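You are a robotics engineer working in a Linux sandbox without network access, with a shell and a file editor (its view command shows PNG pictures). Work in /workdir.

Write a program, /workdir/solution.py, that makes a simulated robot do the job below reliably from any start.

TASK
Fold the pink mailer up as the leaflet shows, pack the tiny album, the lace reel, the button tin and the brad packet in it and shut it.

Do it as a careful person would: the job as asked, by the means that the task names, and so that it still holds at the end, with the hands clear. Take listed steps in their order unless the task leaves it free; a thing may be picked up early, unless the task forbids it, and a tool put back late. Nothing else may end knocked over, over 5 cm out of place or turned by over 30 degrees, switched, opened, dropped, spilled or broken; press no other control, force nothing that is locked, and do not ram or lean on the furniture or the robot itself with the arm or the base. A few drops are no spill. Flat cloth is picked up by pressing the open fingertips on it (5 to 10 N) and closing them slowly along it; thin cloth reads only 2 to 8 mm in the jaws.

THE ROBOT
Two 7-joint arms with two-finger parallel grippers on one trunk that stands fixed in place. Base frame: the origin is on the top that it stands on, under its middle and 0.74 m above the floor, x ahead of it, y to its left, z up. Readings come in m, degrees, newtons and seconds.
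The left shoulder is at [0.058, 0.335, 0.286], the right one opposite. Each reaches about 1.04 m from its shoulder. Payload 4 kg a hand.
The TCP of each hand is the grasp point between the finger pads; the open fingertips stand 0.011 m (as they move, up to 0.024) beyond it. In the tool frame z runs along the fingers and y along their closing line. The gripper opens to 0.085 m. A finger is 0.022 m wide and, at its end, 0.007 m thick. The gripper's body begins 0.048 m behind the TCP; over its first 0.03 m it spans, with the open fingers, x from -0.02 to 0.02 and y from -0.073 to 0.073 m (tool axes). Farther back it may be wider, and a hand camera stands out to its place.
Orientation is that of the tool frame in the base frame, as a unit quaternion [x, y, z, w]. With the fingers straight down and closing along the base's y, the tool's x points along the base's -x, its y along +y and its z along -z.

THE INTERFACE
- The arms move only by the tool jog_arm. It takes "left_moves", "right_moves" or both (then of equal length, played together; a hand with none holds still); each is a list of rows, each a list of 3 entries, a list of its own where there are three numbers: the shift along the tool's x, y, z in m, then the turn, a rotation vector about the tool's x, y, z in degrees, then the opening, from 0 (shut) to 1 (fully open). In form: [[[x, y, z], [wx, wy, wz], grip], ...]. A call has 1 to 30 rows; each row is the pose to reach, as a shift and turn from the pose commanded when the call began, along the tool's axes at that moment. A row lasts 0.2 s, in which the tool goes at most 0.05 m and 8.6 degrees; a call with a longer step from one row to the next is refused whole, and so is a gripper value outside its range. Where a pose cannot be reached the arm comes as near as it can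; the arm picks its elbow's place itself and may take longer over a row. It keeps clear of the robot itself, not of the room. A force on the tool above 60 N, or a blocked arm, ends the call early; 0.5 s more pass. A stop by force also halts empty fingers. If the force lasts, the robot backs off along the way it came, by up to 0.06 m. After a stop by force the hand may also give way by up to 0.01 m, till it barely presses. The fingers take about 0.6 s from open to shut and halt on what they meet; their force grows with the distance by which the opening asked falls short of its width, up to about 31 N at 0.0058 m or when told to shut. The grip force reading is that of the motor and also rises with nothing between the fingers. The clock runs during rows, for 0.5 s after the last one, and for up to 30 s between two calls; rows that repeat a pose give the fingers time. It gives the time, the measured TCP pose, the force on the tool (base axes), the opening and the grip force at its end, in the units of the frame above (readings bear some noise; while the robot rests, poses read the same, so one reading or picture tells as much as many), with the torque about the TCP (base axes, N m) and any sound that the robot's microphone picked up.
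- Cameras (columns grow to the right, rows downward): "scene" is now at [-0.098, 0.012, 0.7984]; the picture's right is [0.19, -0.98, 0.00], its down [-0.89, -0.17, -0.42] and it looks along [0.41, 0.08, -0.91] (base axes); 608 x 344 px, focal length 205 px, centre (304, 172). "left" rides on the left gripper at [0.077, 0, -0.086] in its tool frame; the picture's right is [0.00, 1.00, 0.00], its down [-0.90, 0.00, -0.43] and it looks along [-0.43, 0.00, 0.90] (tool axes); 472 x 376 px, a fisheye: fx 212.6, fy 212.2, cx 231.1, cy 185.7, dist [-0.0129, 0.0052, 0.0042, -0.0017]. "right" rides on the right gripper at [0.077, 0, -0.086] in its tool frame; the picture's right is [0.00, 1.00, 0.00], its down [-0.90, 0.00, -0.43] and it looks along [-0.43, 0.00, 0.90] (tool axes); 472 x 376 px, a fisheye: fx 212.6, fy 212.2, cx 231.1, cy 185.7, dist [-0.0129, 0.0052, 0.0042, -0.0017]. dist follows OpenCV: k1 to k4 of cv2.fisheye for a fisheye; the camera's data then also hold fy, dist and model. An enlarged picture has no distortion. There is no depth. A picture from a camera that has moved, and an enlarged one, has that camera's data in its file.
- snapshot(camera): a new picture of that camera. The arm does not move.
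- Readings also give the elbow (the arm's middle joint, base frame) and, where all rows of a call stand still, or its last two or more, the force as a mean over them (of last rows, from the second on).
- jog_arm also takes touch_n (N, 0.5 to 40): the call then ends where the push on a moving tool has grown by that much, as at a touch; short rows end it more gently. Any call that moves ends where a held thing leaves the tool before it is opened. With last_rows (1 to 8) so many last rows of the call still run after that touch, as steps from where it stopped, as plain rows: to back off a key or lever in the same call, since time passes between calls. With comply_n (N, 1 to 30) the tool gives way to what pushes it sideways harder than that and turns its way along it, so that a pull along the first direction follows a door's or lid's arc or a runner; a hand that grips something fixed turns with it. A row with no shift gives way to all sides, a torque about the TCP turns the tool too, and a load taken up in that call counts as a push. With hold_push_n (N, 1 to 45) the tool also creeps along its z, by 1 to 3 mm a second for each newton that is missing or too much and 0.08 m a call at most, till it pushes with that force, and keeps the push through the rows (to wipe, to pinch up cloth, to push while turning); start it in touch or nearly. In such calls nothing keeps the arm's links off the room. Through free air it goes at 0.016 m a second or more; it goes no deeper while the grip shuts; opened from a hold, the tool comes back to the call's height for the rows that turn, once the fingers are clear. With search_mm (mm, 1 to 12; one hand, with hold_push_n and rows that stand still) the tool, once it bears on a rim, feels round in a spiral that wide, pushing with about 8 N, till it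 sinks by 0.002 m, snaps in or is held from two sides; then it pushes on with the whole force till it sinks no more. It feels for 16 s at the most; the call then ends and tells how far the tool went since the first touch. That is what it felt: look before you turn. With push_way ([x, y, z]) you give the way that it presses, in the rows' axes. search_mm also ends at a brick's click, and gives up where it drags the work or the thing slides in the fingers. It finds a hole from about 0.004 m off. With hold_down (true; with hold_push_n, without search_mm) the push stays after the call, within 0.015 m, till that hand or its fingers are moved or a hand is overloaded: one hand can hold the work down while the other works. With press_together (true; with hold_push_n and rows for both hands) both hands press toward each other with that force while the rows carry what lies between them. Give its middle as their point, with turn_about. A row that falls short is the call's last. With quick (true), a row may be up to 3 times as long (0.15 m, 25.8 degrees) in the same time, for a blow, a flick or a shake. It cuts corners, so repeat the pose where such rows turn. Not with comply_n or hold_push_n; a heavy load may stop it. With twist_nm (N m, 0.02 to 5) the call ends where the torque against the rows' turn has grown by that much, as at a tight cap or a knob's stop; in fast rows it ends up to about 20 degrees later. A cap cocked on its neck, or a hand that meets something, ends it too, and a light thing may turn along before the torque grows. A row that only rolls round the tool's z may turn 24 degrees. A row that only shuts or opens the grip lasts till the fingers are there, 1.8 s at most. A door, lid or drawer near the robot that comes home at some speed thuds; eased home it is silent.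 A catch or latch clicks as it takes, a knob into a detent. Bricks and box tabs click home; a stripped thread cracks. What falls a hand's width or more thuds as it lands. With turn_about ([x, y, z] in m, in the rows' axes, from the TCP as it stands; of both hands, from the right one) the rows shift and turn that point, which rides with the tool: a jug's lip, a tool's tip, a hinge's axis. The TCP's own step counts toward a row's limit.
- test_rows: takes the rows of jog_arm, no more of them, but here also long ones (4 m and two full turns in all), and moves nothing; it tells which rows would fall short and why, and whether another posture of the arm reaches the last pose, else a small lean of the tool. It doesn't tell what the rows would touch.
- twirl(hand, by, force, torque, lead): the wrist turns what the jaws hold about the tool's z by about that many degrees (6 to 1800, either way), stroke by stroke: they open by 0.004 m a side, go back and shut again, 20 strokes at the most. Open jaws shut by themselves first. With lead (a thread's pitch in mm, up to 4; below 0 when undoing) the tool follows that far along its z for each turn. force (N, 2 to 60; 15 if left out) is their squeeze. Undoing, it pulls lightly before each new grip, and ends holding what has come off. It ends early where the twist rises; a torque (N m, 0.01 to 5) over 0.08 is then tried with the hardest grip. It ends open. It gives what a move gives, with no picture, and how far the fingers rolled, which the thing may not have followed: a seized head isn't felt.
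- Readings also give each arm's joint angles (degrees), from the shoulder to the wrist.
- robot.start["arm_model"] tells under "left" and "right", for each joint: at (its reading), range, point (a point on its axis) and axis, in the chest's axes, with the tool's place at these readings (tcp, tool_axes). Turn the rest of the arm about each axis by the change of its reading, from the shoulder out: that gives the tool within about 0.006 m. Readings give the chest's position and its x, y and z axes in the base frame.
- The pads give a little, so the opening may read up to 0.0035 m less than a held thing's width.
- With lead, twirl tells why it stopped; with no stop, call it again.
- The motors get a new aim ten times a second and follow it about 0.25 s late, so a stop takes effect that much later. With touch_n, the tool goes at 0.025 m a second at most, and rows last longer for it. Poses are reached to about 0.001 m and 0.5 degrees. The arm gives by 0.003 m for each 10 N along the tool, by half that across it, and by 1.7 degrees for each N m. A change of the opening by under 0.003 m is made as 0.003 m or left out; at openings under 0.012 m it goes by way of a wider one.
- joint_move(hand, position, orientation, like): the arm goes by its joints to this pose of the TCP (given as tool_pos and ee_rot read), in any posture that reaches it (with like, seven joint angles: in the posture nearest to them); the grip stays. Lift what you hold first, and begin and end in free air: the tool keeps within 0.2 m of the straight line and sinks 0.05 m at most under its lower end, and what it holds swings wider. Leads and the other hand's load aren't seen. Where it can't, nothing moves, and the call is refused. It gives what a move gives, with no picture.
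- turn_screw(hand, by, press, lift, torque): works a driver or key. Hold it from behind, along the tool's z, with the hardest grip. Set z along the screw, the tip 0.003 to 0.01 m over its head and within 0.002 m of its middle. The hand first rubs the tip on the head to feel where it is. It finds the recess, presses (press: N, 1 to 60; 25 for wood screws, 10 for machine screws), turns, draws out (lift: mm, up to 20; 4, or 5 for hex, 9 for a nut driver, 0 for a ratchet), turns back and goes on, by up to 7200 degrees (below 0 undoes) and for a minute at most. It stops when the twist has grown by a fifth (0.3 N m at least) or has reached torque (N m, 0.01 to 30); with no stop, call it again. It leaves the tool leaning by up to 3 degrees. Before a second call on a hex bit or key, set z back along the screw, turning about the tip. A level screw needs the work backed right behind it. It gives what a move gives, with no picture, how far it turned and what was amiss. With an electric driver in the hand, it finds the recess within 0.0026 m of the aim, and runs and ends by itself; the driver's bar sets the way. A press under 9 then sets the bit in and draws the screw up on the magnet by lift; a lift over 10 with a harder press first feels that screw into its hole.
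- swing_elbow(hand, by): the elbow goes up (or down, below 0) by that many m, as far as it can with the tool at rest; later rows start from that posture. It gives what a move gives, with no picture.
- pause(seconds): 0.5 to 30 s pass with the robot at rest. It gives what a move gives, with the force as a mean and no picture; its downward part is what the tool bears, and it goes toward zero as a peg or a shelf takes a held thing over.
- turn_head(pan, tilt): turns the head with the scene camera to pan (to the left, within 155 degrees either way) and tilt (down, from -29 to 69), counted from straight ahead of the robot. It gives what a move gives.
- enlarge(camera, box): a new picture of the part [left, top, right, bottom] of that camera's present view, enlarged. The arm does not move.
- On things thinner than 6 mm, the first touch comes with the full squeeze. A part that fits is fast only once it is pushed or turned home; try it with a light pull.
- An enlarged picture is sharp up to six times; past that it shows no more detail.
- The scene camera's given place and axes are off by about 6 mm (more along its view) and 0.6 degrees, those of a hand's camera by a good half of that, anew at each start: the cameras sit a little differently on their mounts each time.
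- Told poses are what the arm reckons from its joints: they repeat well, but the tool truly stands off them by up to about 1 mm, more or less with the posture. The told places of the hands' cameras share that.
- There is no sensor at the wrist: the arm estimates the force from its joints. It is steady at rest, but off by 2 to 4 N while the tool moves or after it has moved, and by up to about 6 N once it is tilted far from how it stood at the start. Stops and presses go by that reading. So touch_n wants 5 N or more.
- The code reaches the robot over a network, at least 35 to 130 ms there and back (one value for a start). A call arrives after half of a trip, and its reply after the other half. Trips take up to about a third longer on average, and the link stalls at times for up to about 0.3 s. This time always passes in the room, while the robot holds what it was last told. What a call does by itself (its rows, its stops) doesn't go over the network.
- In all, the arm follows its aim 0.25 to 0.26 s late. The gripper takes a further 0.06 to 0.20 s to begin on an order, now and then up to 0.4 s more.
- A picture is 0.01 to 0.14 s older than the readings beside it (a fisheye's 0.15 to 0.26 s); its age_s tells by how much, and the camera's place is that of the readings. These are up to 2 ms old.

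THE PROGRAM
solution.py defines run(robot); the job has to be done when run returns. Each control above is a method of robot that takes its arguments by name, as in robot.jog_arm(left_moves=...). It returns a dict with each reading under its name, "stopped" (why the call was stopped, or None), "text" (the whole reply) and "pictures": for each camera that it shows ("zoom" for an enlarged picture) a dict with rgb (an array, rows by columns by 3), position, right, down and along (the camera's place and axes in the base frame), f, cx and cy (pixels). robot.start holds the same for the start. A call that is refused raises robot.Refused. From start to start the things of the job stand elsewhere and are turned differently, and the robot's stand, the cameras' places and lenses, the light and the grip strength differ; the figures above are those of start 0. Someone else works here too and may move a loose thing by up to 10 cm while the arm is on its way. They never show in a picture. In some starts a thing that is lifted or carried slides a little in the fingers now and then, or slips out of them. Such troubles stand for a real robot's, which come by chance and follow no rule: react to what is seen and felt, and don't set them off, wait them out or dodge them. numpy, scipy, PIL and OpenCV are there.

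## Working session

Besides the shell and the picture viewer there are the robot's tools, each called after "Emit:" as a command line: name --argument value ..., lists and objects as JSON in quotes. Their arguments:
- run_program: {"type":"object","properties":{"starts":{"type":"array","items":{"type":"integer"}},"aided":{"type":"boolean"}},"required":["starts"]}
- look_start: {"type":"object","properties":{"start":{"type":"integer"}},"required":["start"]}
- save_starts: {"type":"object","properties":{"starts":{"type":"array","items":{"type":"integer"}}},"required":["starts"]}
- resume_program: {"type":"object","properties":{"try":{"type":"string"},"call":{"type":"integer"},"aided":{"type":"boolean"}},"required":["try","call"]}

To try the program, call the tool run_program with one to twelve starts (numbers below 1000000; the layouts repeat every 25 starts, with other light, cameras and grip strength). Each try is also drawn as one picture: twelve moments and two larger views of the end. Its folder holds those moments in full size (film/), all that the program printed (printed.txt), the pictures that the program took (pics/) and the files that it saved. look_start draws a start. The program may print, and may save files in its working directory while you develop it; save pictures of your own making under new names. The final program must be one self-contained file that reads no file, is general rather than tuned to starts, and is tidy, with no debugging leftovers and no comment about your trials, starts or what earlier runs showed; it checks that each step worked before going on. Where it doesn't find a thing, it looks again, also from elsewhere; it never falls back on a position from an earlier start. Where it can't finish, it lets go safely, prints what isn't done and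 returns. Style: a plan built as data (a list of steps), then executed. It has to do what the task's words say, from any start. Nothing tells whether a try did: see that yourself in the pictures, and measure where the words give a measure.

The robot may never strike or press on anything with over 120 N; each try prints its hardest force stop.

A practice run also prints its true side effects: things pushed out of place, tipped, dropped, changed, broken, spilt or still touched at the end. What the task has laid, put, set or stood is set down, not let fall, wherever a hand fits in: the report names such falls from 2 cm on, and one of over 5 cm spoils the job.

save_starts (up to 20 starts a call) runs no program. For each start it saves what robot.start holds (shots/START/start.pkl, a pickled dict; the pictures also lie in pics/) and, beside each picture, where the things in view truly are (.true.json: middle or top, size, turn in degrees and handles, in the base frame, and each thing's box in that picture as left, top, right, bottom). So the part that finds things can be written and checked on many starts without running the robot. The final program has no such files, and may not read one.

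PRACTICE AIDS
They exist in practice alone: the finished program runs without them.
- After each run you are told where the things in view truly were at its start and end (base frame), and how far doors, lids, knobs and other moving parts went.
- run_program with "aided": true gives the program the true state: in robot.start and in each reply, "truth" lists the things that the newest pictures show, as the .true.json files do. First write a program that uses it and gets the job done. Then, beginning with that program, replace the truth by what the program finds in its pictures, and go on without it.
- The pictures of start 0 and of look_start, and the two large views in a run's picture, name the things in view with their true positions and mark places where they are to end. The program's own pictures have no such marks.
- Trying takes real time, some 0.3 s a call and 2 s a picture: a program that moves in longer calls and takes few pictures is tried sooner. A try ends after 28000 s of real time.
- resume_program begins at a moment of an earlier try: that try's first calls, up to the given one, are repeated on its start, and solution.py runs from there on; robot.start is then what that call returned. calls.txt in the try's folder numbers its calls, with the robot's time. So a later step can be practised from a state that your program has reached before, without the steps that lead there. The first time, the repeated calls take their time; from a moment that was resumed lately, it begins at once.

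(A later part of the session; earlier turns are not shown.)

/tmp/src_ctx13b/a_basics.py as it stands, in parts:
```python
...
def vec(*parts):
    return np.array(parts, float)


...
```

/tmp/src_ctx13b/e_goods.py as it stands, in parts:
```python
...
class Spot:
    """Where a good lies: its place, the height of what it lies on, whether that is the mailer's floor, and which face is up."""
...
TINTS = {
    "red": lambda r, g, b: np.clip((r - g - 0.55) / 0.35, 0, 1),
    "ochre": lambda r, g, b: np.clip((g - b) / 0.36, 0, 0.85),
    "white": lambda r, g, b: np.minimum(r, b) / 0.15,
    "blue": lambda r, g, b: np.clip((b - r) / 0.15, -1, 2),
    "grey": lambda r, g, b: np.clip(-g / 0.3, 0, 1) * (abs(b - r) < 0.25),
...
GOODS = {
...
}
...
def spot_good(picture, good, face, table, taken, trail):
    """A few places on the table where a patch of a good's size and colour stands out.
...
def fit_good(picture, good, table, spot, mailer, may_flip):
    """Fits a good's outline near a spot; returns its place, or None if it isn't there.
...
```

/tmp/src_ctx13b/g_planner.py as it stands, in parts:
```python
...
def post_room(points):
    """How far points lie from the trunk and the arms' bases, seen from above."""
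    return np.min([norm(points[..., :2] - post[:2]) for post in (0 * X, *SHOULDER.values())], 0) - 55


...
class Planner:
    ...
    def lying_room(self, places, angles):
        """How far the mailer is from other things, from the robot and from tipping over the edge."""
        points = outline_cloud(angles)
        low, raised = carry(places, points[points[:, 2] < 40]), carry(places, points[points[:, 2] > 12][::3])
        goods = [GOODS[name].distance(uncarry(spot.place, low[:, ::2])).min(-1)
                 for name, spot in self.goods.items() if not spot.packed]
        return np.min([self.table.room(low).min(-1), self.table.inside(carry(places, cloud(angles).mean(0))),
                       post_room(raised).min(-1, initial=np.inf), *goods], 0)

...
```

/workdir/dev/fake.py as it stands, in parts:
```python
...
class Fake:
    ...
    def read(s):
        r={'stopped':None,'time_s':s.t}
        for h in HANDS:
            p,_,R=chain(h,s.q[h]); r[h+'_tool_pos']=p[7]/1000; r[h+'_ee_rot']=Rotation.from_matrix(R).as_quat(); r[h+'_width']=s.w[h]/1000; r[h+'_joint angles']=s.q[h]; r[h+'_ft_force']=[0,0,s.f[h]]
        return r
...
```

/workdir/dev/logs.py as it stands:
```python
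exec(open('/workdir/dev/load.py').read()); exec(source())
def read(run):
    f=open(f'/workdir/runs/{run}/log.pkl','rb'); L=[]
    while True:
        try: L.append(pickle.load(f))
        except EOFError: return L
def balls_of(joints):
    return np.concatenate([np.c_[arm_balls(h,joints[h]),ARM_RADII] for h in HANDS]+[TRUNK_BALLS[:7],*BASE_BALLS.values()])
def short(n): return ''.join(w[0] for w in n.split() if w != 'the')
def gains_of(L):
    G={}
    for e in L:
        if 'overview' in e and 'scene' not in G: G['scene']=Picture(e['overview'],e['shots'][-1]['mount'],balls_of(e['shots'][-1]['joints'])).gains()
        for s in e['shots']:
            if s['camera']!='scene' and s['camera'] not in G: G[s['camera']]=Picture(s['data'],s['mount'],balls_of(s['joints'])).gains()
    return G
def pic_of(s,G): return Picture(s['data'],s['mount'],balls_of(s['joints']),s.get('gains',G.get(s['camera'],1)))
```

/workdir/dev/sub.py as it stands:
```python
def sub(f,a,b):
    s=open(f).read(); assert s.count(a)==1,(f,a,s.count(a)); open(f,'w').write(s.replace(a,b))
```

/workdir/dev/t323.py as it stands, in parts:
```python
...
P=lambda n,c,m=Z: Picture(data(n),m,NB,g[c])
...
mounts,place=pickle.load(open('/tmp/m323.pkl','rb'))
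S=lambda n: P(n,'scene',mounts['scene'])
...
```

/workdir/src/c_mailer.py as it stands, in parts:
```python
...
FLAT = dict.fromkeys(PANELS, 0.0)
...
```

```bash
cd /workdir && cat src/e_goods.py src/h_zeyes.py src/c_mailer.py; cat dev/t323.py /tmp/t3.py
```

```text
# ---------------------------------------------------------------- the goods

GRIP_HEIGHT, CARRY_HEIGHT, PLATTER = 9.0, 82.0, 4.0


@dataclass
class Good:
    """Its size across the grip, along it and up; its slot in the mailer; and the grips (camera side, lean) that fit there.

    `faces` are the tints of its top and, if that differs, of its underside; they leave out the `spine` if it has one.
    """
    width: float
    length: float
    height: float
    round: bool
    slot: tuple
    grips: tuple
    faces: tuple
    spine: float = 0.0

    def distance(self, points):
        """How far points of its own frame lie outside it, seen from above."""
        if self.round:
            return norm(points[..., :2]) - self.width / 2
        beyond = abs(points[..., :2]) - vec(self.width, self.length) / 2
        return norm(np.maximum(beyond, 0)) + np.minimum(beyond.max(-1), 0)

    def rim(self):
        """Points round its coloured part, with their outward directions."""
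        if self.round:
            out = toward(np.arange(0, 360, 9))
            return out * self.width / 2, out
        x, y = self.width / 2, (self.length - self.spine) / 2
        points, out = rim_of(both_halves([(x, -y), (x, y)]), 5)
        return points[norm(out) > 0], out[norm(out) > 0]


@dataclass
class Spot:
    """Where a good lies: its place, the height of what it lies on, whether that is the mailer's floor, and which face is up."""
    place: np.ndarray
    floor: float
    packed: bool = False
    face: int = 0


TINTS = {
    "red": lambda r, g, b: np.clip((r - g - 0.55) / 0.35, 0, 1),
    "ochre": lambda r, g, b: np.clip((g - b) / 0.36, 0, 0.85),
    "white": lambda r, g, b: np.minimum(r, b) / 0.15,
    "blue": lambda r, g, b: np.clip((b - r) / 0.15, -1, 2),
    "grey": lambda r, g, b: np.clip(-g / 0.3, 0, 1) * (abs(b - r) < 0.25),
    "green": lambda r, g, b: np.clip((g - np.maximum(r, b) + 0.05) / 0.2, 0, 1) * np.exp(g + 1.7),
}
BACK_ROW, FRONT_ROW = ((-1, 14), (-1, 30)), ((-1, 6), (1, 10))
GOODS = {
    "tiny album": Good(70, 54, 20, False, (26, 29), BACK_ROW, ("red", "ochre"), spine=7),
    "lace reel": Good(46, 46, 19, True, (-36, -26), FRONT_ROW, ("white",)),
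    "button tin": Good(44, 44, 19, True, (36, -26), FRONT_ROW, ("blue", "grey")),
    "brad packet": Good(36, 52, 18, False, (-43, 29), BACK_ROW, ("green",)),
}
PLAINEST_FIRST = ("tiny album", "brad packet", "button tin", "lace reel")


def likeness(picture, tint, table):
    """How much each pixel has a tint, judged by its log colours relative to the table's."""
    return TINTS[tint](*cv2.split(np.log(picture.rgb / table.white).astype(np.float32)))


def spot_good(picture, good, face, table, taken, trail):
    """A few places on the table where a patch of a good's size and colour stands out.

    They are clear of the places that are taken, and near those of the trail if there is one.
    """
    cells = plane(span(-100, 860, 4), span(-800, 800, 4), PLATTER + good.height)
    pixels = picture.pixels(cells)
    like, clear = sample(likeness(picture, good.faces[face], table), pixels), sample(picture.clear, pixels) > 0.5
    inside = ndimage.gaussian_filter(like, 3)
    ring = np.round(toward(np.arange(0, 360, 22.5))[:, :2] * (np.hypot(good.width, good.length * (not good.round)) / 2 + 7) / 4)
    steps = np.sort([np.clip(inside - np.roll(like, shift, (0, 1)), -1, 1) for shift in ring.astype(int)], 0)
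    score = ndimage.gaussian_filter(steps[1:9].mean(0) + np.clip(inside, 0, 2) / 6, 1.5)
    score *= ndimage.binary_erosion(clear, iterations=3) & (table.inside(cells) > 0) & (norm(cells) > 140)
    if trail is not None:
        score *= norm((cells[:, :, None] - trail)[..., :2]).min(-1) < 200
    elif taken:
        score *= np.interp(norm(cells - np.mean(taken, 0) * vec(1, 1, 0)), [150, 600], [1, 0.4])
    found = list(taken)
    for _ in range(4):
        for place in found:
            score[norm((cells - place)[..., :2]) < 36] = -1
        if score.max() > 0:
            found.append(cells.reshape(-1, 3)[score.argmax()] * vec(1, 1, 0))
    return found[len(taken):]


def fit_good(picture, good, table, spot, mailer, may_flip):
    """Fits a good's outline near a spot; returns its place, or None if it isn't there.

    `mailer` is (place, angles). A spine lies at the good's +y end; which end that is may be decided anew.
    """
    like, (rim, out) = likeness(picture, good.faces[spot.face], table), good.rim()
    top = UP * (spot.floor + good.height)
    eye = uncarry(mailer[0], picture.eye)
    beyond = {"front wall": -eye[1], "left outer wall": -eye[0], "right outer wall": eye[0]}
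    walls = [name for name in beyond if beyond[name] > 80]
    free = picture.clear * (1 - spot.packed * cv2.dilate(cover(picture, *mailer, walls), np.ones((15, 15))))

    def contrast(places, widths):
        points, normals = carry(places, rim + top), carry(places * UP, out)
        steps = [sample(like, picture.pixels(points - normals * d)) - sample(like, picture.pixels(points + normals * d))
                 for d in widths]
        shown = sample(free, picture.pixels(points)) > 0.5
        return np.sum(np.clip(steps, -1, 1).mean(0) * shown, -1) / np.maximum(shown.sum(-1), 0.4 * len(rim))

    place = spot.place
    for reach, step, swing, widths in ((24, 4, 90, (3, 7)), (4, 1.5, 8, (1.5, 4)), (1.5, 0.5, 2, (1, 2.5))):
        yaws = [0] if good.round else span(-swing, swing, 2.5 * step)
        places = place + grid(span(-reach, reach, step), span(-reach, reach, step), yaws).reshape(-1, 3)
        place = places[contrast(places, widths).argmax()]
    face = picture.pixels(carry(place, rim * 0.6 + top))
    if contrast(place[None], (2.5, 4))[0] < 0.55 or np.sum(sample(picture.card * free, face)) > 0.5 * np.sum(sample(free, face)):
        return None
    if good.spine and may_flip:
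        strips = picture.pixels(carry(place, plane(span(-25, 25, 2), vec(-1, 1) * good.length / 2) + top))
        red, blue = (np.log(np.median(sample(picture.rgb[..., k], strips), 0) / table.white[k] + 0.01) for k in (0, 2))
        unlike = abs(blue - red + 0.12) + 0.6 * abs(red + 1)
        place[2] = wrap(place[2] + 180 * (unlike[0] < unlike[1]))
    return place + toward(place[2] + 90) * good.spine / 2


# ---------------------------------------------------------------- looking

def loose_panels(angles):
    """The panels that can still turn: a side that has latched is fixed, with its ears and the walls that they hang on."""
    fixed = [side for side in SIDES.values() if angles[side + " outer wall"] > 84 and angles[side + " wall top"] > 65]
    fixed += ["front", "back"] * bool(fixed) + ["floor"]
    return [name for name in PANELS if "wing" in name or name.split()[0] not in fixed]


def guesses_for(angles, step):
    """The angles as a step should leave them, as it may leave them, and as they were."""
    return [{**angles, **outcome} for outcome in ([step.leaves, *step.mishaps, {}] if step else [{}])]


def lookouts(hand, point, farthest, height):
    """Poses from which a hand's camera looks down on a point of the table, turned both ways."""
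    line = (point - SHOULDER[hand]) * vec(1, 1, 0)
    ahead, across = unit(line), np.cross(UP, unit(line))
    spot = SHOULDER[hand] * vec(1, 1, 0) + ahead * np.clip(norm(line), 380, farthest) + UP * height
    return [tool(spot + across * side, across * way, FULL_GAP, ahead * -8) for side, way in ((100, 1), (-100, 1), (0, -1))]


class Eyes:
    """Takes the pictures and keeps the cameras' mount errors and colour gains."""

    def __init__(self, hands):
        self.hands, self.overview, self.gains = hands, None, {}
        self.mounts = {camera: np.zeros(6) for camera in ("scene",) + HANDS}

    def picture(self, data, camera):
        balls = np.concatenate([self.hands.balls(), TRUNK_BALLS[:7], *BASE_BALLS.values()])
        if camera not in self.gains:
            self.gains[camera] = Picture(data, self.mounts[camera], balls).gains()
        return Picture(data, self.mounts[camera], balls, self.gains[camera])

    def snap(self, camera):
        picture = self.picture(self.hands.call("snapshot", camera=camera)["pictures"][camera], camera)
        if camera == "scene":
            self.overview = picture
        return picture

    def zoom(self, points, margin):
        """An enlarged picture, from the head, of these points and so much round them."""
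        view = self.overview
        size, pixels = vec(*view.pink.shape[::-1]), view.pixels(points, self.mounts["scene"])
        low, high = pixels.min(0), pixels.max(0)
        half = size * min(np.max(((high - low) / 2 + margin * view.scale(points.mean(0))) / size), 0.5)
        middle = np.clip((low + high) / 2, half, size - half)
        box = [int(v) for v in np.r_[middle - half, middle + half]]
        return self.picture(self.hands.call("enlarge", camera="scene", box=box)["pictures"]["zoom"], "scene")

    def home_in(self, place, angles):
        """The mailer's rough place, within a hand's width of this one."""
        return search_mailer(self.zoom(carry(place, outline_cloud(angles)), 110), angles, place)

    def sightings(self, angles):
        """Rough places at which the mailer may lie: in the whole view, then in parts that are exposed for the table alone."""
        yield self.home_in(search_mailer(self.snap("scene"), angles), angles)
        for y in (-150, 150, -450):
            yield self.home_in(search_mailer(self.zoom(vec(220, y, 0)[None], 290), angles), angles)

    def find_blank(self):
        """The flat mailer's rough place, or None."""
        for place in self.sightings(FLAT):
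            picture = self.zoom(carry(place, outline_cloud(FLAT)), 40)
            place = refine(picture, place, FLAT, {}, (22, 14, 8))[0]
            outline = Outline(picture, place, FLAT, 8)
            if outline.share() > 0.75 and outline.found.sum() > 100:
                return place
        return None

    def calibrate(self, place, view_from):
        """Looks at the flat mailer from the head and with the hands' cameras, turned both ways; returns its place."""
        def look(cameras):
            rough = looks[-1][0] if looks else place
            pictures = {c: self.zoom(carry(rough, outline_cloud(FLAT)), 40) if c == "scene" else self.snap(c) for c in cameras}
            looks.append((search_mailer(pictures["scene"], FLAT, rough), pictures))

        looks = []
        for hand in HANDS:
            for pose in lookouts(hand, carry(place, vec(0, 20, 0)), 500, 270):
                if view_from(hand, pose):
                    look(("scene", hand))
            view_from(hand, None)
        look(("scene",))
        self.mounts, place = fit_mounts(looks, list(self.mounts))
        return place

    def hides(self, hand, place, angles, panels):
        """Whether an arm hides much of these panels, or of the floor, from the head."""
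        balls, eye = self.hands.balls([hand]), self.overview.eye
        for name in panels + ["floor"]:
            rays = unit(carry(place, cloud(angles, [name])) - eye)
            if np.mean((norm(np.cross(rays[:, None], balls[:, :3] - eye)) < balls[:, 3] + 10).any(1)) > 0.15:
                return True
        return False

    def track(self, place, angles, step=None):
        """The mailer's place and angles, or None. It is looked for where it was, then near there, then anywhere."""
        def leads():
            yield place, loose_panels(angles)
            near = self.home_in(place, guesses[0])
            yield near, loose_panels(angles)
            yield near, list(PANELS)[1:]
            yield from ((far, loose_panels(angles)) for far in self.sightings(guesses[0]) if abs(wrap(far - place)[2]) < 75)

        guesses, watched = guesses_for(angles, step), list(step.least) if step else []
        for rough, loose in leads():
            picture = self.zoom(carry(rough, np.concatenate([outline_cloud(guess) for guess in guesses])), 30)
            seen = fit_mailer(picture, rough, guesses, loose, watched)
            outline = Outline(picture, *seen, 3)
            if outline.share() > 0.8 and outline.found.sum() > 40 and Planner.distance(rough, seen[0]) < 30:
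                return seen
        return None

    def lid_from_side(self, hand, place, angles):
        """The angle of a lid that leans over the mailer, which the head can't tell: where its far edge meets the pink."""
        picture = self.snap(hand)
        far = -np.sign(uncarry(place, picture.eye)[0]) * X
        for lid in range(20, 93, 2):
            edge = [on_lid(lid - 2, back) + far * x for back in (4, 10, 16, 22, 35, 50) for x in (86, 92)]
            if sample(picture.card, picture.pixels(carry(place, edge))).mean() > 0.8:
                return lid
        return angles["lid"]

    def check_good(self, name, spot, table, mailer, camera):
        """Where a good lies, if that is near this spot; else None."""
        good, middle = GOODS[name], spot.place * vec(1, 1, 0)
        picture = self.zoom(middle[None] + UP * good.height, 85) if camera == "scene" else self.snap(camera)
        if camera == "scene":
            round_it = picture.pixels(middle + toward(np.arange(0, 360, 10)) * (good.length / 2 + 16))
            packed = all(abs(uncarry(mailer[0], middle)[:2]) < (100, 62))
            floor = CARD if packed else PLATTER * (np.mean(sample(picture.warm, round_it) > table.woody) > 0.3)
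            spot = replace(spot, floor=floor, packed=packed)
        place = fit_good(picture, good, table, spot, mailer, camera == "scene")
        return None if place is None else replace(spot, place=place)

    def find_good(self, name, known, table, mailer, camera, lifted):
        """Where a good lies, or None. It is looked for where it was, then round there and on the way to the mailer.

        One that has been lifted may have fallen, and lie either way up.
        """
        spot = self.check_good(name, known[name], table, mailer, camera) if name in known else None
        if spot is None:
            taken = [known[other].place for other in known if other != name]
            trail = np.linspace(known[name].place, mailer[0], 6) if name in known else None
            picture = self.snap(camera)
            for face in range(len(GOODS[name].faces) if lifted else 1):
                for place in spot_good(picture, GOODS[name], face, table, taken, trail):
                    spot = spot or self.check_good(name, Spot(place, PLATTER, face=face), table, mailer, camera)
        return spot


# ---------------------------------------------------------------- the mailer

CARD = 3.0


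def both_halves(half):
    return half + [(-x, y) for x, y in half[::-1]]


def make_panels():
    """For each panel: the panel it hangs on, a point of its crease, the way it lies from there, and its flat outline."""
    panels = {
        "floor": (None, (0, 0), Y, both_halves([(108.4, -66.5), (108.4, 66.5)])),
        "front wall": ("floor", (0, -66.5), -Y,
                       both_halves([(106.5, -66.5), (106.5, -131.5), (11, -131.5), (8, -124), (1, -121)])),
        "back wall": ("floor", (0, 66.5), Y, both_halves([(106.5, 66.5), (106.5, 131.5)])),
        "lid": ("back wall", (0, 131.5), Y, both_halves([(98.5, 131.5), (98.5, 262)])),
        "tuck": ("lid", (0, 261.2), Y, both_halves([(93, 261.2), (93, 300), (90, 311), (82, 318.5), (71, 321.5)])),
    }
    ear = [(105, 69.5), (165, 69.5), (168.3, 73), (168.3, 113.5), (144, 127), (105, 130)]
    wing = [(97, 134), (107, 136), (117, 140.5), (129, 151), (141, 166.5), (153.7, 189.5), (153.7, 236), (97, 256.5)]
    for s, side in SIDES.items():
        for name, parent, crease, outline in (
                ("front ear", "front wall", 105, [(x, -y) for x, y in ear]),
                ("back ear", "back wall", 105, ear),
                ("outer wall", "floor", 108.4, [(108.4, -68), (173.2, -68), (173.2, 68), (108.4, 68)]),
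                ("wall top", side + " outer wall", 173.2, [(173.2, -64), (180, -64), (180, 64), (173.2, 64)]),
                ("inner wall", side + " wall top", 180, [(180, -64), (244.5, -61), (244.5, 61), (180, 64)]),
                ("wing", "lid", 97, wing)):
            panels[f"{side} {name}"] = (parent, (s * crease, 0), s * X, [(s * x, y) for x, y in outline])
    return panels


def rim_of(outline, step=7.0):
    """Points along an outline, counter-clockwise, with their outward directions; corners have none."""
    corners = flat_points(outline)
    if np.cross(corners, np.roll(corners, -1, 0))[:, 2].sum() < 0:
        corners = corners[::-1]
    points, outward = [], []
    for a, b in zip(corners, np.roll(corners, -1, 0)):
        for t in span(0, 1, step / norm(b - a))[:-1]:
            points.append(a + (b - a) * t)
            outward.append(np.cross(unit(b - a), UP) * (t > 0))
    return np.array(points), np.array(outward)


def face_of(outline, step=18.0):
    """Points spread over the inside of an outline."""
    outline = np.float32(outline)
    points = plane(*(span(a + 3, b - 3, step) for a, b in zip(outline.min(0), outline.max(0)))).reshape(-1, 3)
    return points[[cv2.pointPolygonTest(outline, (x, y), True) > 2 for x, y, _ in points]]


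PANELS = make_panels()
RIMS = {name: rim_of(panel[3]) for name, panel in PANELS.items()}
SPARSE_RIMS = {name: rim_of(cv2.approxPolyDP(np.float32(panel[3]), 3, True)[:, 0], 34)[0] for name, panel in PANELS.items()}
FACES = {name: face_of(panel[3]) for name, panel in PANELS.items()}
HINGES = np.array([np.cross(panel[2], UP) for panel in PANELS.values()])
FLAT = dict.fromkeys(PANELS, 0.0)


def swing_range(name):
    """The angles at which a panel can be met."""
    return {"ear": (-72, 124), "wing": (-28, 124), "tuck": (-8, 120), "lid": (-16, 92)}.get(name.split()[-1], (-2, 114))


def folded(angles):
    """The turns and the shifts, one for each panel, that bring its flat points to their place in the mailer's frame."""
    folds = Rotation.from_rotvec(HINGES * np.radians([angles[name] for name in PANELS])[:, None]).as_matrix()
    frames = {None: (np.eye(3), UP * CARD / 2)}
    for fold, (name, (parent, crease, _, _)) in zip(folds, PANELS.items()):
        (R, t), crease = frames[parent], vec(*crease, 0)
        frames[name] = (R @ fold, t + R @ (crease - fold @ crease))
    return tuple(np.array([frames[name][k] for name in PANELS]) for k in (0, 1))


def cloud(angles, names=PANELS):
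    """Points all over the named panels, in the mailer's frame."""
    return np.concatenate([FACES[name] @ R.T + t for R, t, name in zip(*folded(angles), PANELS) if name in names])


def outline_cloud(angles, names=PANELS):
    """Points along the named panels' rims, in the mailer's frame."""
    return np.concatenate([SPARSE_RIMS[name] @ R.T + t for R, t, name in zip(*folded(angles), PANELS) if name in names])


exec(open('/workdir/dev/load.py').read()); exec(source())
from PIL import Image, ImageDraw
import os
D='/workdir/runs/119_start323/pics/'
def data(n):
    d=json.load(open(D+n+'.json')); d['rgb']=np.array(Image.open(D+n+'.png').convert('RGB')); return d
NB=np.concatenate([TRUNK_BALLS[:7], *BASE_BALLS.values()]); Z=np.zeros(6)
g={c:Picture(data(n),Z,NB).gains() for c,n in (('scene','005_scene'),('left','092_left'),('right','107_right'))}
P=lambda n,c,m=Z: Picture(data(n),m,NB,g[c])
if not os.path.exists('/tmp/m323.pkl'):
    looks=[]; rough=vec(193,-168,-22)
    for z,h in (('091','092_left'),('095','096_left'),('099','100_left'),('106','107_right'),('109','110_right'),('113','114_right'),('116',None)):
        pics={'scene':P(z+'_zoom','scene')}
        if h: pics[h[4:]]=P(h,h[4:])
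        looks.append((search_mailer(pics['scene'],FLAT,rough),pics))
    pickle.dump(fit_mounts(looks,['scene','left','right']),open('/tmp/m323.pkl','wb'))
mounts,place=pickle.load(open('/tmp/m323.pkl','rb'))
S=lambda n: P(n,'scene',mounts['scene'])
table=Table(S('117_scene'),place,[],vec(655,218,140))
exec(open('/workdir/dev/t323.py').read())
goods={'tiny album':Spot(vec(565,-146,148+90),4),'lace reel':Spot(vec(495,-97,0),4),'button tin':Spot(vec(622,-64,0),4),'brad packet':Spot(vec(555,-17,141),4)}
pic=S('117_scene')
job=Job.__new__(Job); job.goods=goods; job.table=table; job.planner=pl=Planner(table,pic.eye,goods,vec(225,-35,-99.6))
A=dict(FLAT); A.update({'front wall':92,'left front ear':-40,'right front ear':-40})
p,A=refine(S('196_zoom'),vec(192,-158,-25),A,{'front wall':5,'left front ear':20,'right front ear':20},(14,8,5,3)); print(p,{k:round(v) for k,v in A.items() if abs(v)>2})
plan=make_plan(-1)[2:]; costs=pl.look_ahead(plan,job.options,A); step=plan[0]
pickle.dump((p,A,costs),open('/tmp/c323.pkl','wb'))
pinch,places,ch=pl.route(p,A,costs[step.name][0],job.options(step,A),np.inf); print(pinch,ch.hand,ch.room)
pts=outline_cloud(A); dense=np.concatenate([RIMS[name][0] @ R.T + t for R, t, name in zip(*folded(A), PANELS)])
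for q in places[::1]: print(q.round(), 'things',table.room(carry(q,pts[pts[:,2]<40])).min().round(),table.room(carry(q,dense[dense[:,2]<40])).min().round(),'post',post_room(carry(q,pts[pts[:,2]>12])).min().round(),'pinch',pl.pinch_room(q[None],(ch.hand,*pinch)).round())
```

```bash
cd /workdir && sed -n '/^class Table/,$p' src/d_vision.py; grep -n "outline_cloud" src/*.py | cut -c1-170
```

```text
class Table:
    """The table's edge beside the flat mailer, the wall behind the table, the leaflet and the other things on it."""
    CELL, CORNER, DEPTH = 5.0, vec(-300, -800), 845.0

    def __init__(self, picture, place, bumps, leaflet):
        cells = plane(*(c + self.CELL * np.arange(n) for c, n in zip(self.CORNER, (240, 320))))
        pixels = picture.pixels(cells)
        beyond = ndimage.distance_transform_edt(~STENCILS.any(0))
        local = uncarry(place, cells)[..., :2] + 330
        from_mailer = ndimage.map_coordinates(beyond, [local[..., 1], local[..., 0]], order=1, cval=99)
        known = (sample(picture.clear, pixels) > 0.99) & (from_mailer > 8)
        warm = sample(picture.warm, pixels)
        near = known & (from_mailer < 50)
        self.woody = max(np.percentile(warm[near], 40), 0.18) + 0.25
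        wood = warm > self.woody
        self.white = np.median([sample(channel, pixels[near & ~wood]) for channel in cv2.split(picture.rgb)], 1)
        self.find_edge(picture, cells, np.where(wood, 1, -1) * known * (norm(cells - place * vec(1, 1, 0)) < 480))
        shade = np.log(sample(picture.rgb[..., 1], pixels) + 1)
        marked = abs(shade - ndimage.median_filter(shade, 7)) > 0.12
        things = ndimage.binary_opening(wood & known, np.ones((2, 2))) | (marked & ndimage.binary_erosion(known, iterations=2))
        things = ndimage.binary_closing(things & (self.inside(cells) > 12), np.ones((9, 9))) & (from_mailer > 4)
        things = ndimage.binary_opening(ndimage.binary_fill_holes(things), np.ones((5, 5)))
        self.leaflet, self.bumps = find_leaflet(picture) if leaflet is None else leaflet, bumps
        things |= self.headroom(cells) < 5
        self.free = self.CELL * (ndimage.distance_transform_edt(~things) - ndimage.distance_transform_edt(things))

    def find_edge(self, picture, cells, votes):
        best = 0
        for out in toward(np.arange(-180, 180, 1.5)):
            profile = np.bincount(np.int32((cells @ out).ravel() / 5 + 300), votes.ravel(), 600)
            before = np.cumsum(profile) - profile
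            contrast = np.maximum(profile.sum() - before, 0) * np.maximum(-before, 0)
            if contrast.max() > best:
                best, self.out, self.offset = contrast.max(), out, 5 * (contrast.argmax() - 300)
        along = np.cross(UP, self.out)
        middle = np.mean(cells[votes != 0] @ along)
        for reach in (14, 6):
            marks = span(middle - 450, middle + 450, 6)
            points = self.out * self.offset + along * marks[:, None]
            pixels = picture.pixels(points)
            normals = picture.pixels(points + self.out) - pixels
            offset, inner, outer = picture.step_down(-picture.warm, pixels, unit(normals), reach * norm(normals).mean())
            good = (inner - outer > 0.25) & (sample(picture.clear, pixels) > 0.5)
            good &= sample(picture.pink, pixels - 8 * normals) < PINK
            if good.sum() < 20:
                raise GiveUp("the table's edge was not found")
            miss = (offset / norm(normals))[good]
            shift, slope = solve(lambda v: v[0] + v[1] * marks[good] / 100 - miss, vec(0, 0), 0, vec(50, 50))
            self.out, self.offset = unit(self.out - along * slope / 100), self.offset + shift
            along = np.cross(UP, self.out)

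    def inside(self, points):
        """How far points lie within the edge."""
        return self.offset - points @ self.out

    def clearance(self, points):
        """How far points lie over the table or beside it."""
        return np.hypot(np.maximum(points[..., 2], 0), np.minimum(self.inside(points), 0))

    def headroom(self, points):
        """How far points lie from what is tall: the wall, the leaflet and whatever an arm has run into."""
        room = self.DEPTH - self.inside(points)
        if self.leaflet is not None:
            room = np.minimum(room, easel_room(self.leaflet, points))
        for bump in self.bumps:
            room = np.minimum(room, norm(points - bump))
        return room

    @contextlib.contextmanager
    def without_leaflet(self):
        leaflet, self.leaflet = self.leaflet, None
        yield
        self.leaflet = leaflet

    def arm_room(self, balls):
        return (self.headroom(balls) - ARM_RADII).min(-1)

    def room(self, points):
        """How far points on the table lie from the other things."""
        i, j = np.moveaxis(np.int32((points[..., :2] - self.CORNER) / self.CELL + 0.5), -1, 0)
        return self.free[np.clip(i, 0, self.free.shape[0] - 1), np.clip(j, 0, self.free.shape[1] - 1)]


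src/c_mailer.py:82:def outline_cloud(angles, names=PANELS):
src/g_planner.py:107:        rays = (carry(places, outline_cloud(angles)[::4]) - self.eye) * vec(1, 1, 0)
src/g_planner.py:118:        points = outline_cloud(angles)
src/g_planner.py:151:            cost += penalty(easel_room(self.leaflet_home, carry(places, outline_cloud(angles))).min(-1) - 20)
src/g_planner.py:154:            apart = norm((carry(places, outline_cloud(angles)) - good)[..., :2]).min(-1)
src/h_zeyes.py:54:        return search_mailer(self.zoom(carry(place, outline_cloud(angles)), 110), angles, place)
src/h_zeyes.py:65:            picture = self.zoom(carry(place, outline_cloud(FLAT)), 40)
src/h_zeyes.py:76:            pictures = {c: self.zoom(carry(rough, outline_cloud(FLAT)), 40) if c == "scene" else self.snap(c) for c in cameras}
src/h_zeyes.py:109:            picture = self.zoom(carry(rough, np.concatenate([outline_cloud(guess) for guess in guesses])), 30)
```

```bash
cd /workdir && time python3 /tmp/t3.py
```

```text
[ 194.02663684 -160.24079638  -24.62692516] {'front wall': 92, 'left front ear': -40, 'right front ear': -40}
(-1, 0) left 14.417188460977385
[ 190. -156.  -19.] things 49.0 49.0 post 77.0 pinch [34.]
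[ 187. -151.  -12.] things 25.0 25.0 post 63.0 pinch [35.]
[ 183. -146.   -6.] things 20.0 20.0 post 49.0 pinch [36.]
[ 179. -141.   -0.] things 30.0 30.0 post 35.0 pinch [38.]
[ 179. -129.    4.] things 30.0 30.0 post 34.0 pinch [45.]
[ 179. -117.    8.] things 30.0 25.0 post 34.0 pinch [44.]
[ 179. -105.   12.] things 25.0 25.0 post 35.0 pinch [44.]
[179. -93.  16.] things 32.0 32.0 post 38.0 pinch [45.]
[179. -81.  20.] things 49.0 49.0 post 43.0 pinch [46.]
[184. -91.  25.] things 54.0 54.0 post 28.0 pinch [57.]
[ 189. -101.   30.] things 60.0 60.0 post 22.0 pinch [68.]
[ 194. -111.   35.] things 65.0 65.0 post 26.0 pinch [79.]
[ 199. -121.   40.] things 70.0 70.0 post 38.0 pinch [90.]
[ 199. -137.   43.] things 60.0 60.0 post 44.0 pinch [89.]
[ 199. -153.   46.] things 55.0 55.0 post 55.0 pinch [84.]
[ 199. -168.   50.] things 47.0 46.0 post 65.0 pinch [81.]
[ 199. -184.   53.] things 30.0 30.0 post 73.0 pinch [78.]
[ 199. -199.   56.] things 25.0 25.0 post 78.0 pinch [76.]
[ 199. -215.   60.] things 20.0 18.0 post 86.0 pinch [76.]
[ 199. -230.   63.] things 30.0 27.0 post 94.0 pinch [76.]
[ 198. -246.   66.] things 38.0 34.0 post 104.0 pinch [75.]
[ 198. -261.   70.] things 40.0 41.0 post 115.0 pinch [50.]
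[ 199. -261.   76.] things 40.0 38.0 post 128.0 pinch [57.]
[ 200. -262.   82.] things 43.0 39.0 post 139.0 pinch [65.]
[ 201. -262.   89.] things 56.0 56.0 post 149.0 pinch [75.]
[ 202. -262.   95.] things 87.0 85.0 post 157.0 pinch [86.]
[ 203. -262.  101.] things 87.0 87.0 post 163.0 pinch [98.]
[ 204. -262.  108.] things 96.0 96.0 post 167.0 pinch [111.]
[ 205. -262.  114.] things 121.0 121.0 post 169.0 pinch [119.]
[ 206. -262.  121.] things 144.0 143.0 post 169.0 pinch [122.]
[ 207. -262.  127.] things 145.0 145.0 post 158.0 pinch [125.]
[ 207. -262.  133.] things 130.0 130.0 post 140.0 pinch [127.]
[ 208. -262.  140.] things 125.0 124.0 post 124.0 pinch [128.]
[ 209. -262.  146.] things 121.0 121.0 post 111.0 pinch [129.]
[ 210. -262.  152.] things 128.0 127.0 post 102.0 pinch [129.]
[ 211. -262.  159.] things 112.0 112.0 post 96.0 pinch [129.]
[ 212. -262.  165.] things 99.0 99.0 post 95.0 pinch [128.]
[ 213. -262.  171.] things 87.0 87.0 post 99.0 pinch [123.]
[ 214. -262.  178.] things 65.0 65.0 post 90.0 pinch [117.]
[ 215. -262.  184.] things 49.0 49.0 post 77.0 pinch [111.]
[ 216. -262.  191.] things 32.0 32.0 post 64.0 pinch [105.]
[ 217. -262.  197.] things 21.0 21.0 post 50.0 pinch [99.]
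[ 217. -262.  203.] things 27.0 27.0 post 37.0 pinch [94.]
[ 218. -262.  210.] things 29.0 27.0 post 23.0 pinch [88.]
[ 228. -262. -150.] things 21.0 18.0 post 25.0 pinch [96.]
[ 238. -262. -150.] things 16.0 11.0 post 26.0 pinch [103.]
real	0m23.245s
user	0m18.988s
sys	0m1.887s
```

```bash
cd /workdir/src && python3 - <<'E'
exec(open('/workdir/dev/sub.py').read())
sub('g_planner.py','''        """How far the mailer is from other things, from the robot and from tipping over the edge."""''',
'''        """How far the mailer is from other things, from tipping over the edge and from the robot, whose place is surer."""''')
sub('g_planner.py','''                       post_room(raised).min(-1, initial=np.inf), *goods], 0)''','''                       1.6 * post_room(raised).min(-1, initial=np.inf), *goods], 0)''')
E
cd /workdir && python3 /tmp/t3.py | awk 'NR<3 || 1' | cut -c1-80 | sed -n '1,60p' | awk '{printf "%s | ", $0; if (NR%2==0) print ""}'
```

```text
[ 194.02663684 -160.24079638  -24.62692516] {'front wall': 92, 'left front ear': | (-1, 0) left 22.903811126961614 | 
[ 190. -156.  -19.] things 49.0 49.0 post 77.0 pinch [34.] | [ 187. -151.  -12.] things 25.0 25.0 post 63.0 pinch [35.] | 
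[ 183. -146.   -6.] things 20.0 20.0 post 49.0 pinch [36.] | [ 179. -141.   -0.] things 30.0 30.0 post 35.0 pinch [38.] | 
[ 179. -131.    5.] things 30.0 30.0 post 29.0 pinch [46.] | [ 179. -121.   10.] things 29.0 25.0 post 24.0 pinch [48.] | 
[ 179. -111.   15.] things 25.0 25.0 post 22.0 pinch [49.] | [ 179. -101.   20.] things 36.0 36.0 post 23.0 pinch [51.] | 
[ 188. -110.   24.] things 39.0 39.0 post 13.0 pinch [64.] | [ 196. -119.   28.] things 40.0 40.0 post 13.0 pinch [77.] | 
[ 205. -127.   33.] things 42.0 42.0 post 24.0 pinch [88.] | [ 213. -136.   37.] things 45.0 45.0 post 40.0 pinch [94.] | 
[ 222. -144.   41.] things 45.0 45.0 post 61.0 pinch [102.] | [ 230. -153.   45.] things 40.0 40.0 post 83.0 pinch [110.] | 
[ 239. -162.   50.] things 35.0 35.0 post 105.0 pinch [119.] | [ 239. -168.   56.] things 40.0 40.0 post 121.0 pinch [125.] | 
[ 239. -173.   62.] things 52.0 52.0 post 134.0 pinch [131.] | [ 239. -179.   68.] things 51.0 50.0 post 146.0 pinch [136.] | 
[ 239. -185.   75.] things 60.0 56.0 post 159.0 pinch [141.] | [ 239. -191.   81.] things 61.0 59.0 post 172.0 pinch [141.] | 
[ 239. -197.   87.] things 55.0 55.0 post 184.0 pinch [140.] | [ 239. -203.   93.] things 61.0 56.0 post 195.0 pinch [140.] | 
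[ 239. -208.  100.] things 74.0 74.0 post 206.0 pinch [140.] | [ 239. -214.  106.] things 106.0 106.0 post 213.0 pinch [141.] | 
[ 239. -220.  112.] things 107.0 107.0 post 216.0 pinch [142.] | [ 239. -226.  118.] things 131.0 131.0 post 206.0 pinch [143.] | 
[ 239. -232.  125.] things 154.0 153.0 post 187.0 pinch [144.] | [ 239. -238.  131.] things 150.0 150.0 post 169.0 pinch [145.] | 
[ 238. -243.  137.] things 135.0 135.0 post 152.0 pinch [146.] | [ 238. -249.  143.] things 122.0 122.0 post 138.0 pinch [147.] | 
[ 238. -255.  150.] things 110.0 110.0 post 126.0 pinch [149.] | [ 238. -261.  156.] things 101.0 101.0 post 119.0 pinch [150.] | 
[ 238. -267.  162.] things 92.0 92.0 post 117.0 pinch [149.] | [ 238. -273.  168.] things 87.0 87.0 post 111.0 pinch [144.] | 
[ 238. -278.  175.] things 76.0 76.0 post 93.0 pinch [137.] | [ 238. -284.  181.] things 63.0 63.0 post 74.0 pinch [130.] | 
[ 238. -290.  187.] things 49.0 49.0 post 56.0 pinch [122.] | [ 238. -296.  193.] things 42.0 42.0 post 37.0 pinch [114.] | 
[ 238. -302.  200.] things 32.0 32.0 post 15.0 pinch [105.] | 
```

```bash
cd /workdir && cat runs/119_start323/printed.txt | tail -20; grep -n "" runs/119_start323/calls.txt | sed -n '180,215p' | cut -c1-150
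```

```text
pack the lace reel: the lace reel is not in the fingers
pack the lace reel: the lace reel has been moved
pack the lace reel: the lace reel is not in the fingers
pack the lace reel: the lace reel has been moved
pack the lace reel: the lace reel has been moved
Stopped: could not pack the lace reel.
Stopped: the mailer lies where the leaflet stood.
Not done: pack the tiny album; pack the lace reel; pack the button tin; pack the brad packet; bend the tuck; fold the left wing in; fold the right wing in; shut the lid; put the leaflet back
180:180 352.9 s joint_move
181:181 354.4 s joint_move
182:182 355.6 s jog_arm
183:183 355.7 s enlarge
184:184 357.2 s jog_arm
185:185 358.7 s jog_arm
186:186 358.8 s enlarge
187:187 363.0 s joint_move
188:188 364.4 s jog_arm
189:189 369.8 s jog_arm
190:190 375.0 s jog_arm
191:191 375.1 s enlarge
192:192 378.4 s jog_arm
193:193 382.7 s joint_move
194:194 384.3 s joint_move
195:195 385.5 s jog_arm
196:196 385.6 s enlarge
197:197 388.1 s jog_arm
198:198 390.0 s jog_arm
199:199 392.1 s jog_arm
200:200 392.2 s enlarge
201:201 394.4 s joint_move
202:202 397.2 s joint_move
203:203 398.4 s jog_arm
204:204 398.5 s enlarge
205:205 400.0 s jog_arm
206:206 401.4 s jog_arm
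207:207 401.5 s enlarge
208:208 405.8 s joint_move
209:209 407.1 s joint_move
210:210 408.1 s jog_arm
211:211 414.1 s jog_arm
212:212 436.7 s pause
213:213 442.3 s jog_arm
214:214 442.4 s enlarge
215:215 445.2 s jog_arm
```

```bash
cd /workdir && ls runs/119_start323/pics | grep -E "^4(3[0-9]|4[0-9]).*png" | tr '\n' ' '; python3 - <<'E'
from PIL import Image
import glob
fs=[glob.glob(f'/workdir/runs/119_start323/pics/{n}_*.png')[0] for n in (436,437,438,439,444)]
ims=[Image.open(f).convert('RGB') for f in fs]
W=Image.new('RGB',(608*3,376*2))
for i,im in enumerate(ims): W.paste(im,(608*(i%3),376*(i//3)))
W.save('/tmp/v.png'); print(fs)
E
cat dev/tgoods2.py; cat dev/tcol2.py
```

```text
433_zoom.png 434_scene.png 435_zoom.png 436_zoom.png 437_zoom.png 438_scene.png 439_zoom.png 444_left.png ['/workdir/runs/119_start323/pics/436_zoom.png', '/workdir/runs/119_start323/pics/437_zoom.png', '/workdir/runs/119_start323/pics/438_scene.png', '/workdir/runs/119_start323/pics/439_zoom.png', '/workdir/runs/119_start323/pics/444_left.png']
import sys,time
exec(open('/workdir/dev/logs.py').read())
for run in sys.argv[1].split(','):
    L=read(run); table=None; angles=FLAT; out=[]
    for e in L:
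        if e['kind']=='cal': place=e['seen']
        if e['kind']=='track' and e['seen']: place,angles=e['seen']
        if e['kind']!='goods': continue
        s=e['shots'][-1]; p=Picture(s['data'],s['mount'],balls_of(s['joints']))
        if table is None: table=Table(Picture(e['overview'],s['mount'],balls_of(s['joints'])),place)
        eyes=Eyes(None); eyes.zoom=lambda *a: p; line=[]
        for k,t in e['seen'].items():
            px=p.pixels(t['place']*(1,1,0)+UP*20)
            if not (40<px[0]<570 and 40<px[1]<300): continue
            t0=time.time(); sp=eyes.check_good(k,Spot(t['place']+np.random.randn(3)*(6,6,40),4),table,(place,angles))
            if sp is None: line.append(f'{short(k)} NONE p{t["packed"]:d}'); continue
            d=sp.place-t['place']; d[2]=0 if GOODS[k].round else (d[2]+90)%180-90
            line.append(f'{short(k)} {d.round(1).tolist()} f{sp.floor:.0f}')
        print(run[4:],s['n'],' '.join(line))
print(time.time()-t0)
exec(open('/workdir/dev/logs.py').read())
import os
rows=[]
for n in sorted(os.listdir('/workdir/shots'),key=int):
    st=pickle.load(open(f'/workdir/shots/{n}/start.pkl','rb')); J={h:np.array(st[h+'_joint angles']) for h in HANDS}
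    for c in ('scene','left','right'):
        T={t['name']:t for t in json.load(open(f'/workdir/shots/{n}/pics/000_{c}.true.json'))['things']}
        p=Picture(st['pictures'][c],np.zeros(6),balls_of(J)); G=p.gains(); p=Picture(st['pictures'][c],np.zeros(6),balls_of(J),G)
        for k,g in GOODS.items():
            if k not in T: continue
            t=T[k]; pl=vec(t['centre'][0]*1000,t['centre'][1]*1000,t['yaw']+90*(k=='tiny album'))
            b=t['box'] if 'box' in t else None
            mid=p.pixels(pl*vec(1,1,0)+UP*14)
            pts=g.rim()[0][None]*vec(.55,.7)[:,None,None]
            px=p.pixels(carry(pl,pts.reshape(-1,3))+UP*(4+g.height))
            if b is not None: px=px+vec((b[0]+b[2])/2,(b[1]+b[3])/2)-0.5-mid
            if sample(p.clear,px).min()<0.5 or p.scale(pl*vec(1,1,0))<0.2: continue
            l=np.log(np.maximum(np.stack([sample(ch,px) for ch in cv2.split(p.rgb)],-1),1)/TABLE_TINT)
            rows.append((n,c,k,np.median(l[:,0]-l[:,1]),np.median(l[:,2]-l[:,1])))
for k in GOODS:
    R=np.array([r[3:] for r in rows if r[2]==k]); m=np.median(R,0); d=norm(R-m); N=[r for r in rows if r[2]==k]
    print(k,len(R),m.round(2),np.percentile(d,[50,90,97]).round(2),[(N[i][0],N[i][1],R[i].round(2).tolist()) for i in np.argsort(-d)[:5]])
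```

View /tmp/v.png

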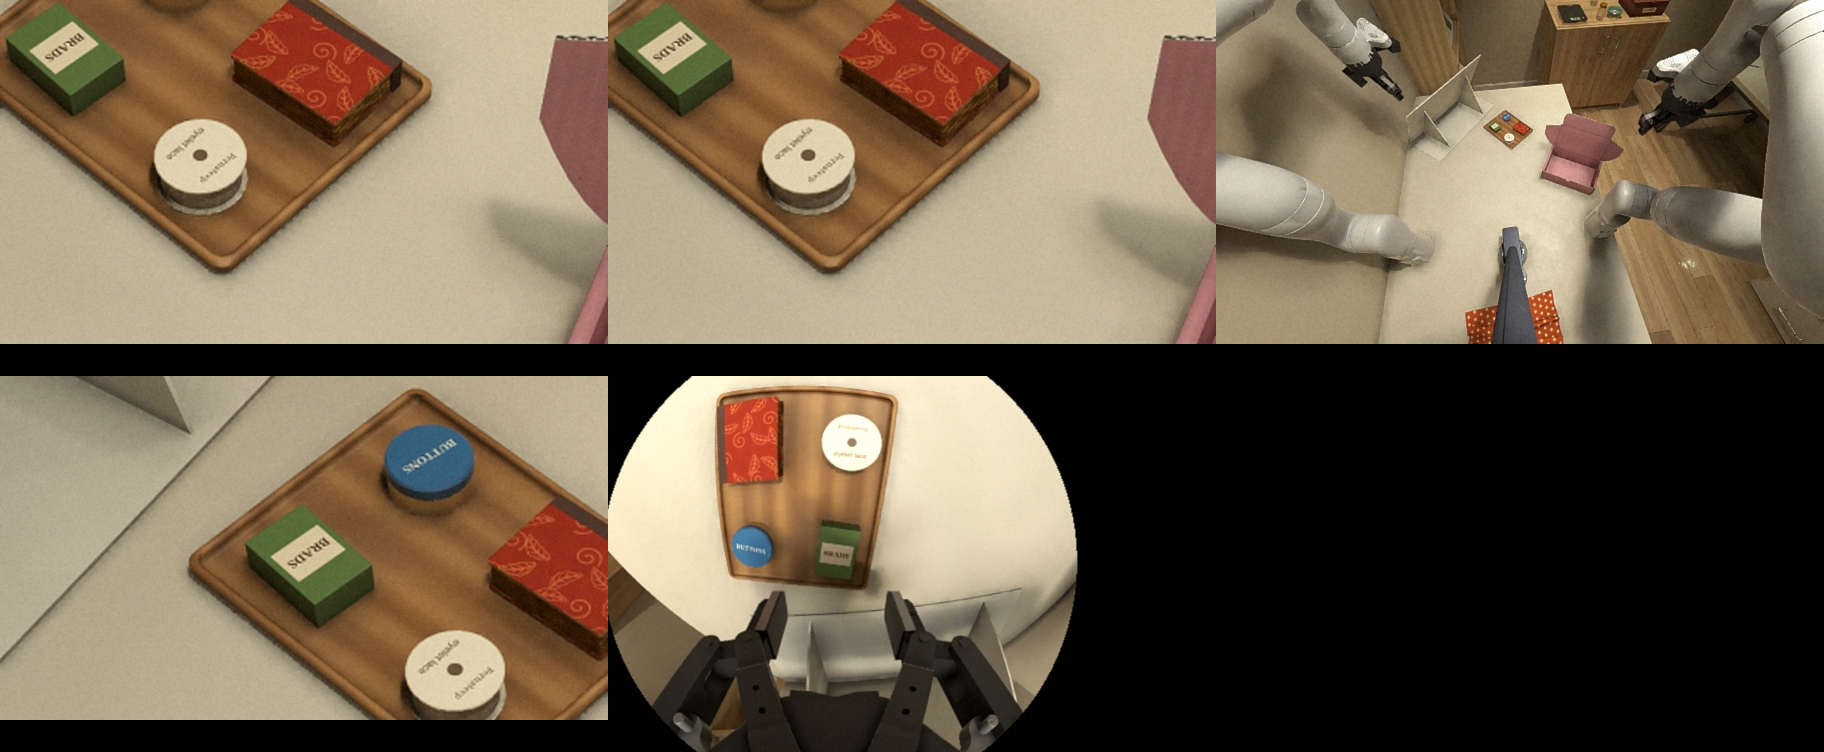

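```bash
cd /workdir/src && python3 - <<'E'
exec(open('/workdir/dev/sub.py').read())
sub('e_goods.py','''    "white": lambda r, g, b: np.minimum(r, b) / 0.15,''','''    "white": lambda r, g, b: (np.minimum(r, b) - 2 * np.maximum(g - np.maximum(r, b) - 0.1, 0)) / 0.15,''')
E
cd /workdir && cat > /tmp/t4.py <<'E'
exec(open('/workdir/dev/t323.py').read())
mailer=(vec(400,-420,-100),dict(FLAT))
pic=S('439_zoom'); left=P('444_left','left',mounts['left'])
truth={}
for k,g in GOODS.items():
    pl=spot_good(S('438_scene'),g,0,table,[],None); print(k,np.round(pl).tolist())
    truth[k]=pl[0]
new=TINTS['white']
for label,t in (('old',lambda r,g,b: np.minimum(r,b)/.15),('new',new)):
    TINTS['white']=t
    for n,p in (('436',S('436_zoom')),('439',pic),('444',left)):
        print(label,n,[(k[:5],None if (r:=fit_good(p,GOODS['lace reel'],table,Spot(truth[k],4),mailer,False)) is None else r.round().tolist()) for k in GOODS])
E
python3 /tmp/t4.py; ls runs | tail -30 | tr '\n' ' '
```

```text
110_start223 111_start223 111_start264 111_start278 111_start280 111_start283 111_start284 112_start262 112_start266 112_start269 112_start270 112_start273 112_start289 113_start269 114_start269 115_start269 116_start269 117_start300 117_start301 117_start302 117_start303 117_start304 117_start319 118_start319 119_start305 119_start306 119_start311 119_start318 119_start323 119_start344 Traceback (most recent call last):
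  File "/tmp/t4.py", line 6, in <module>
    pl=spot_good(S('438_scene'),g,0,table,[],None); print(k,np.round(pl).tolist())
                 ~^^^^^^^^^^^^^
  File "<string>", line 18, in <lambda>
  File "<string>", line 9, in <lambda>
TypeError: 'Good' object is not subscriptable
```

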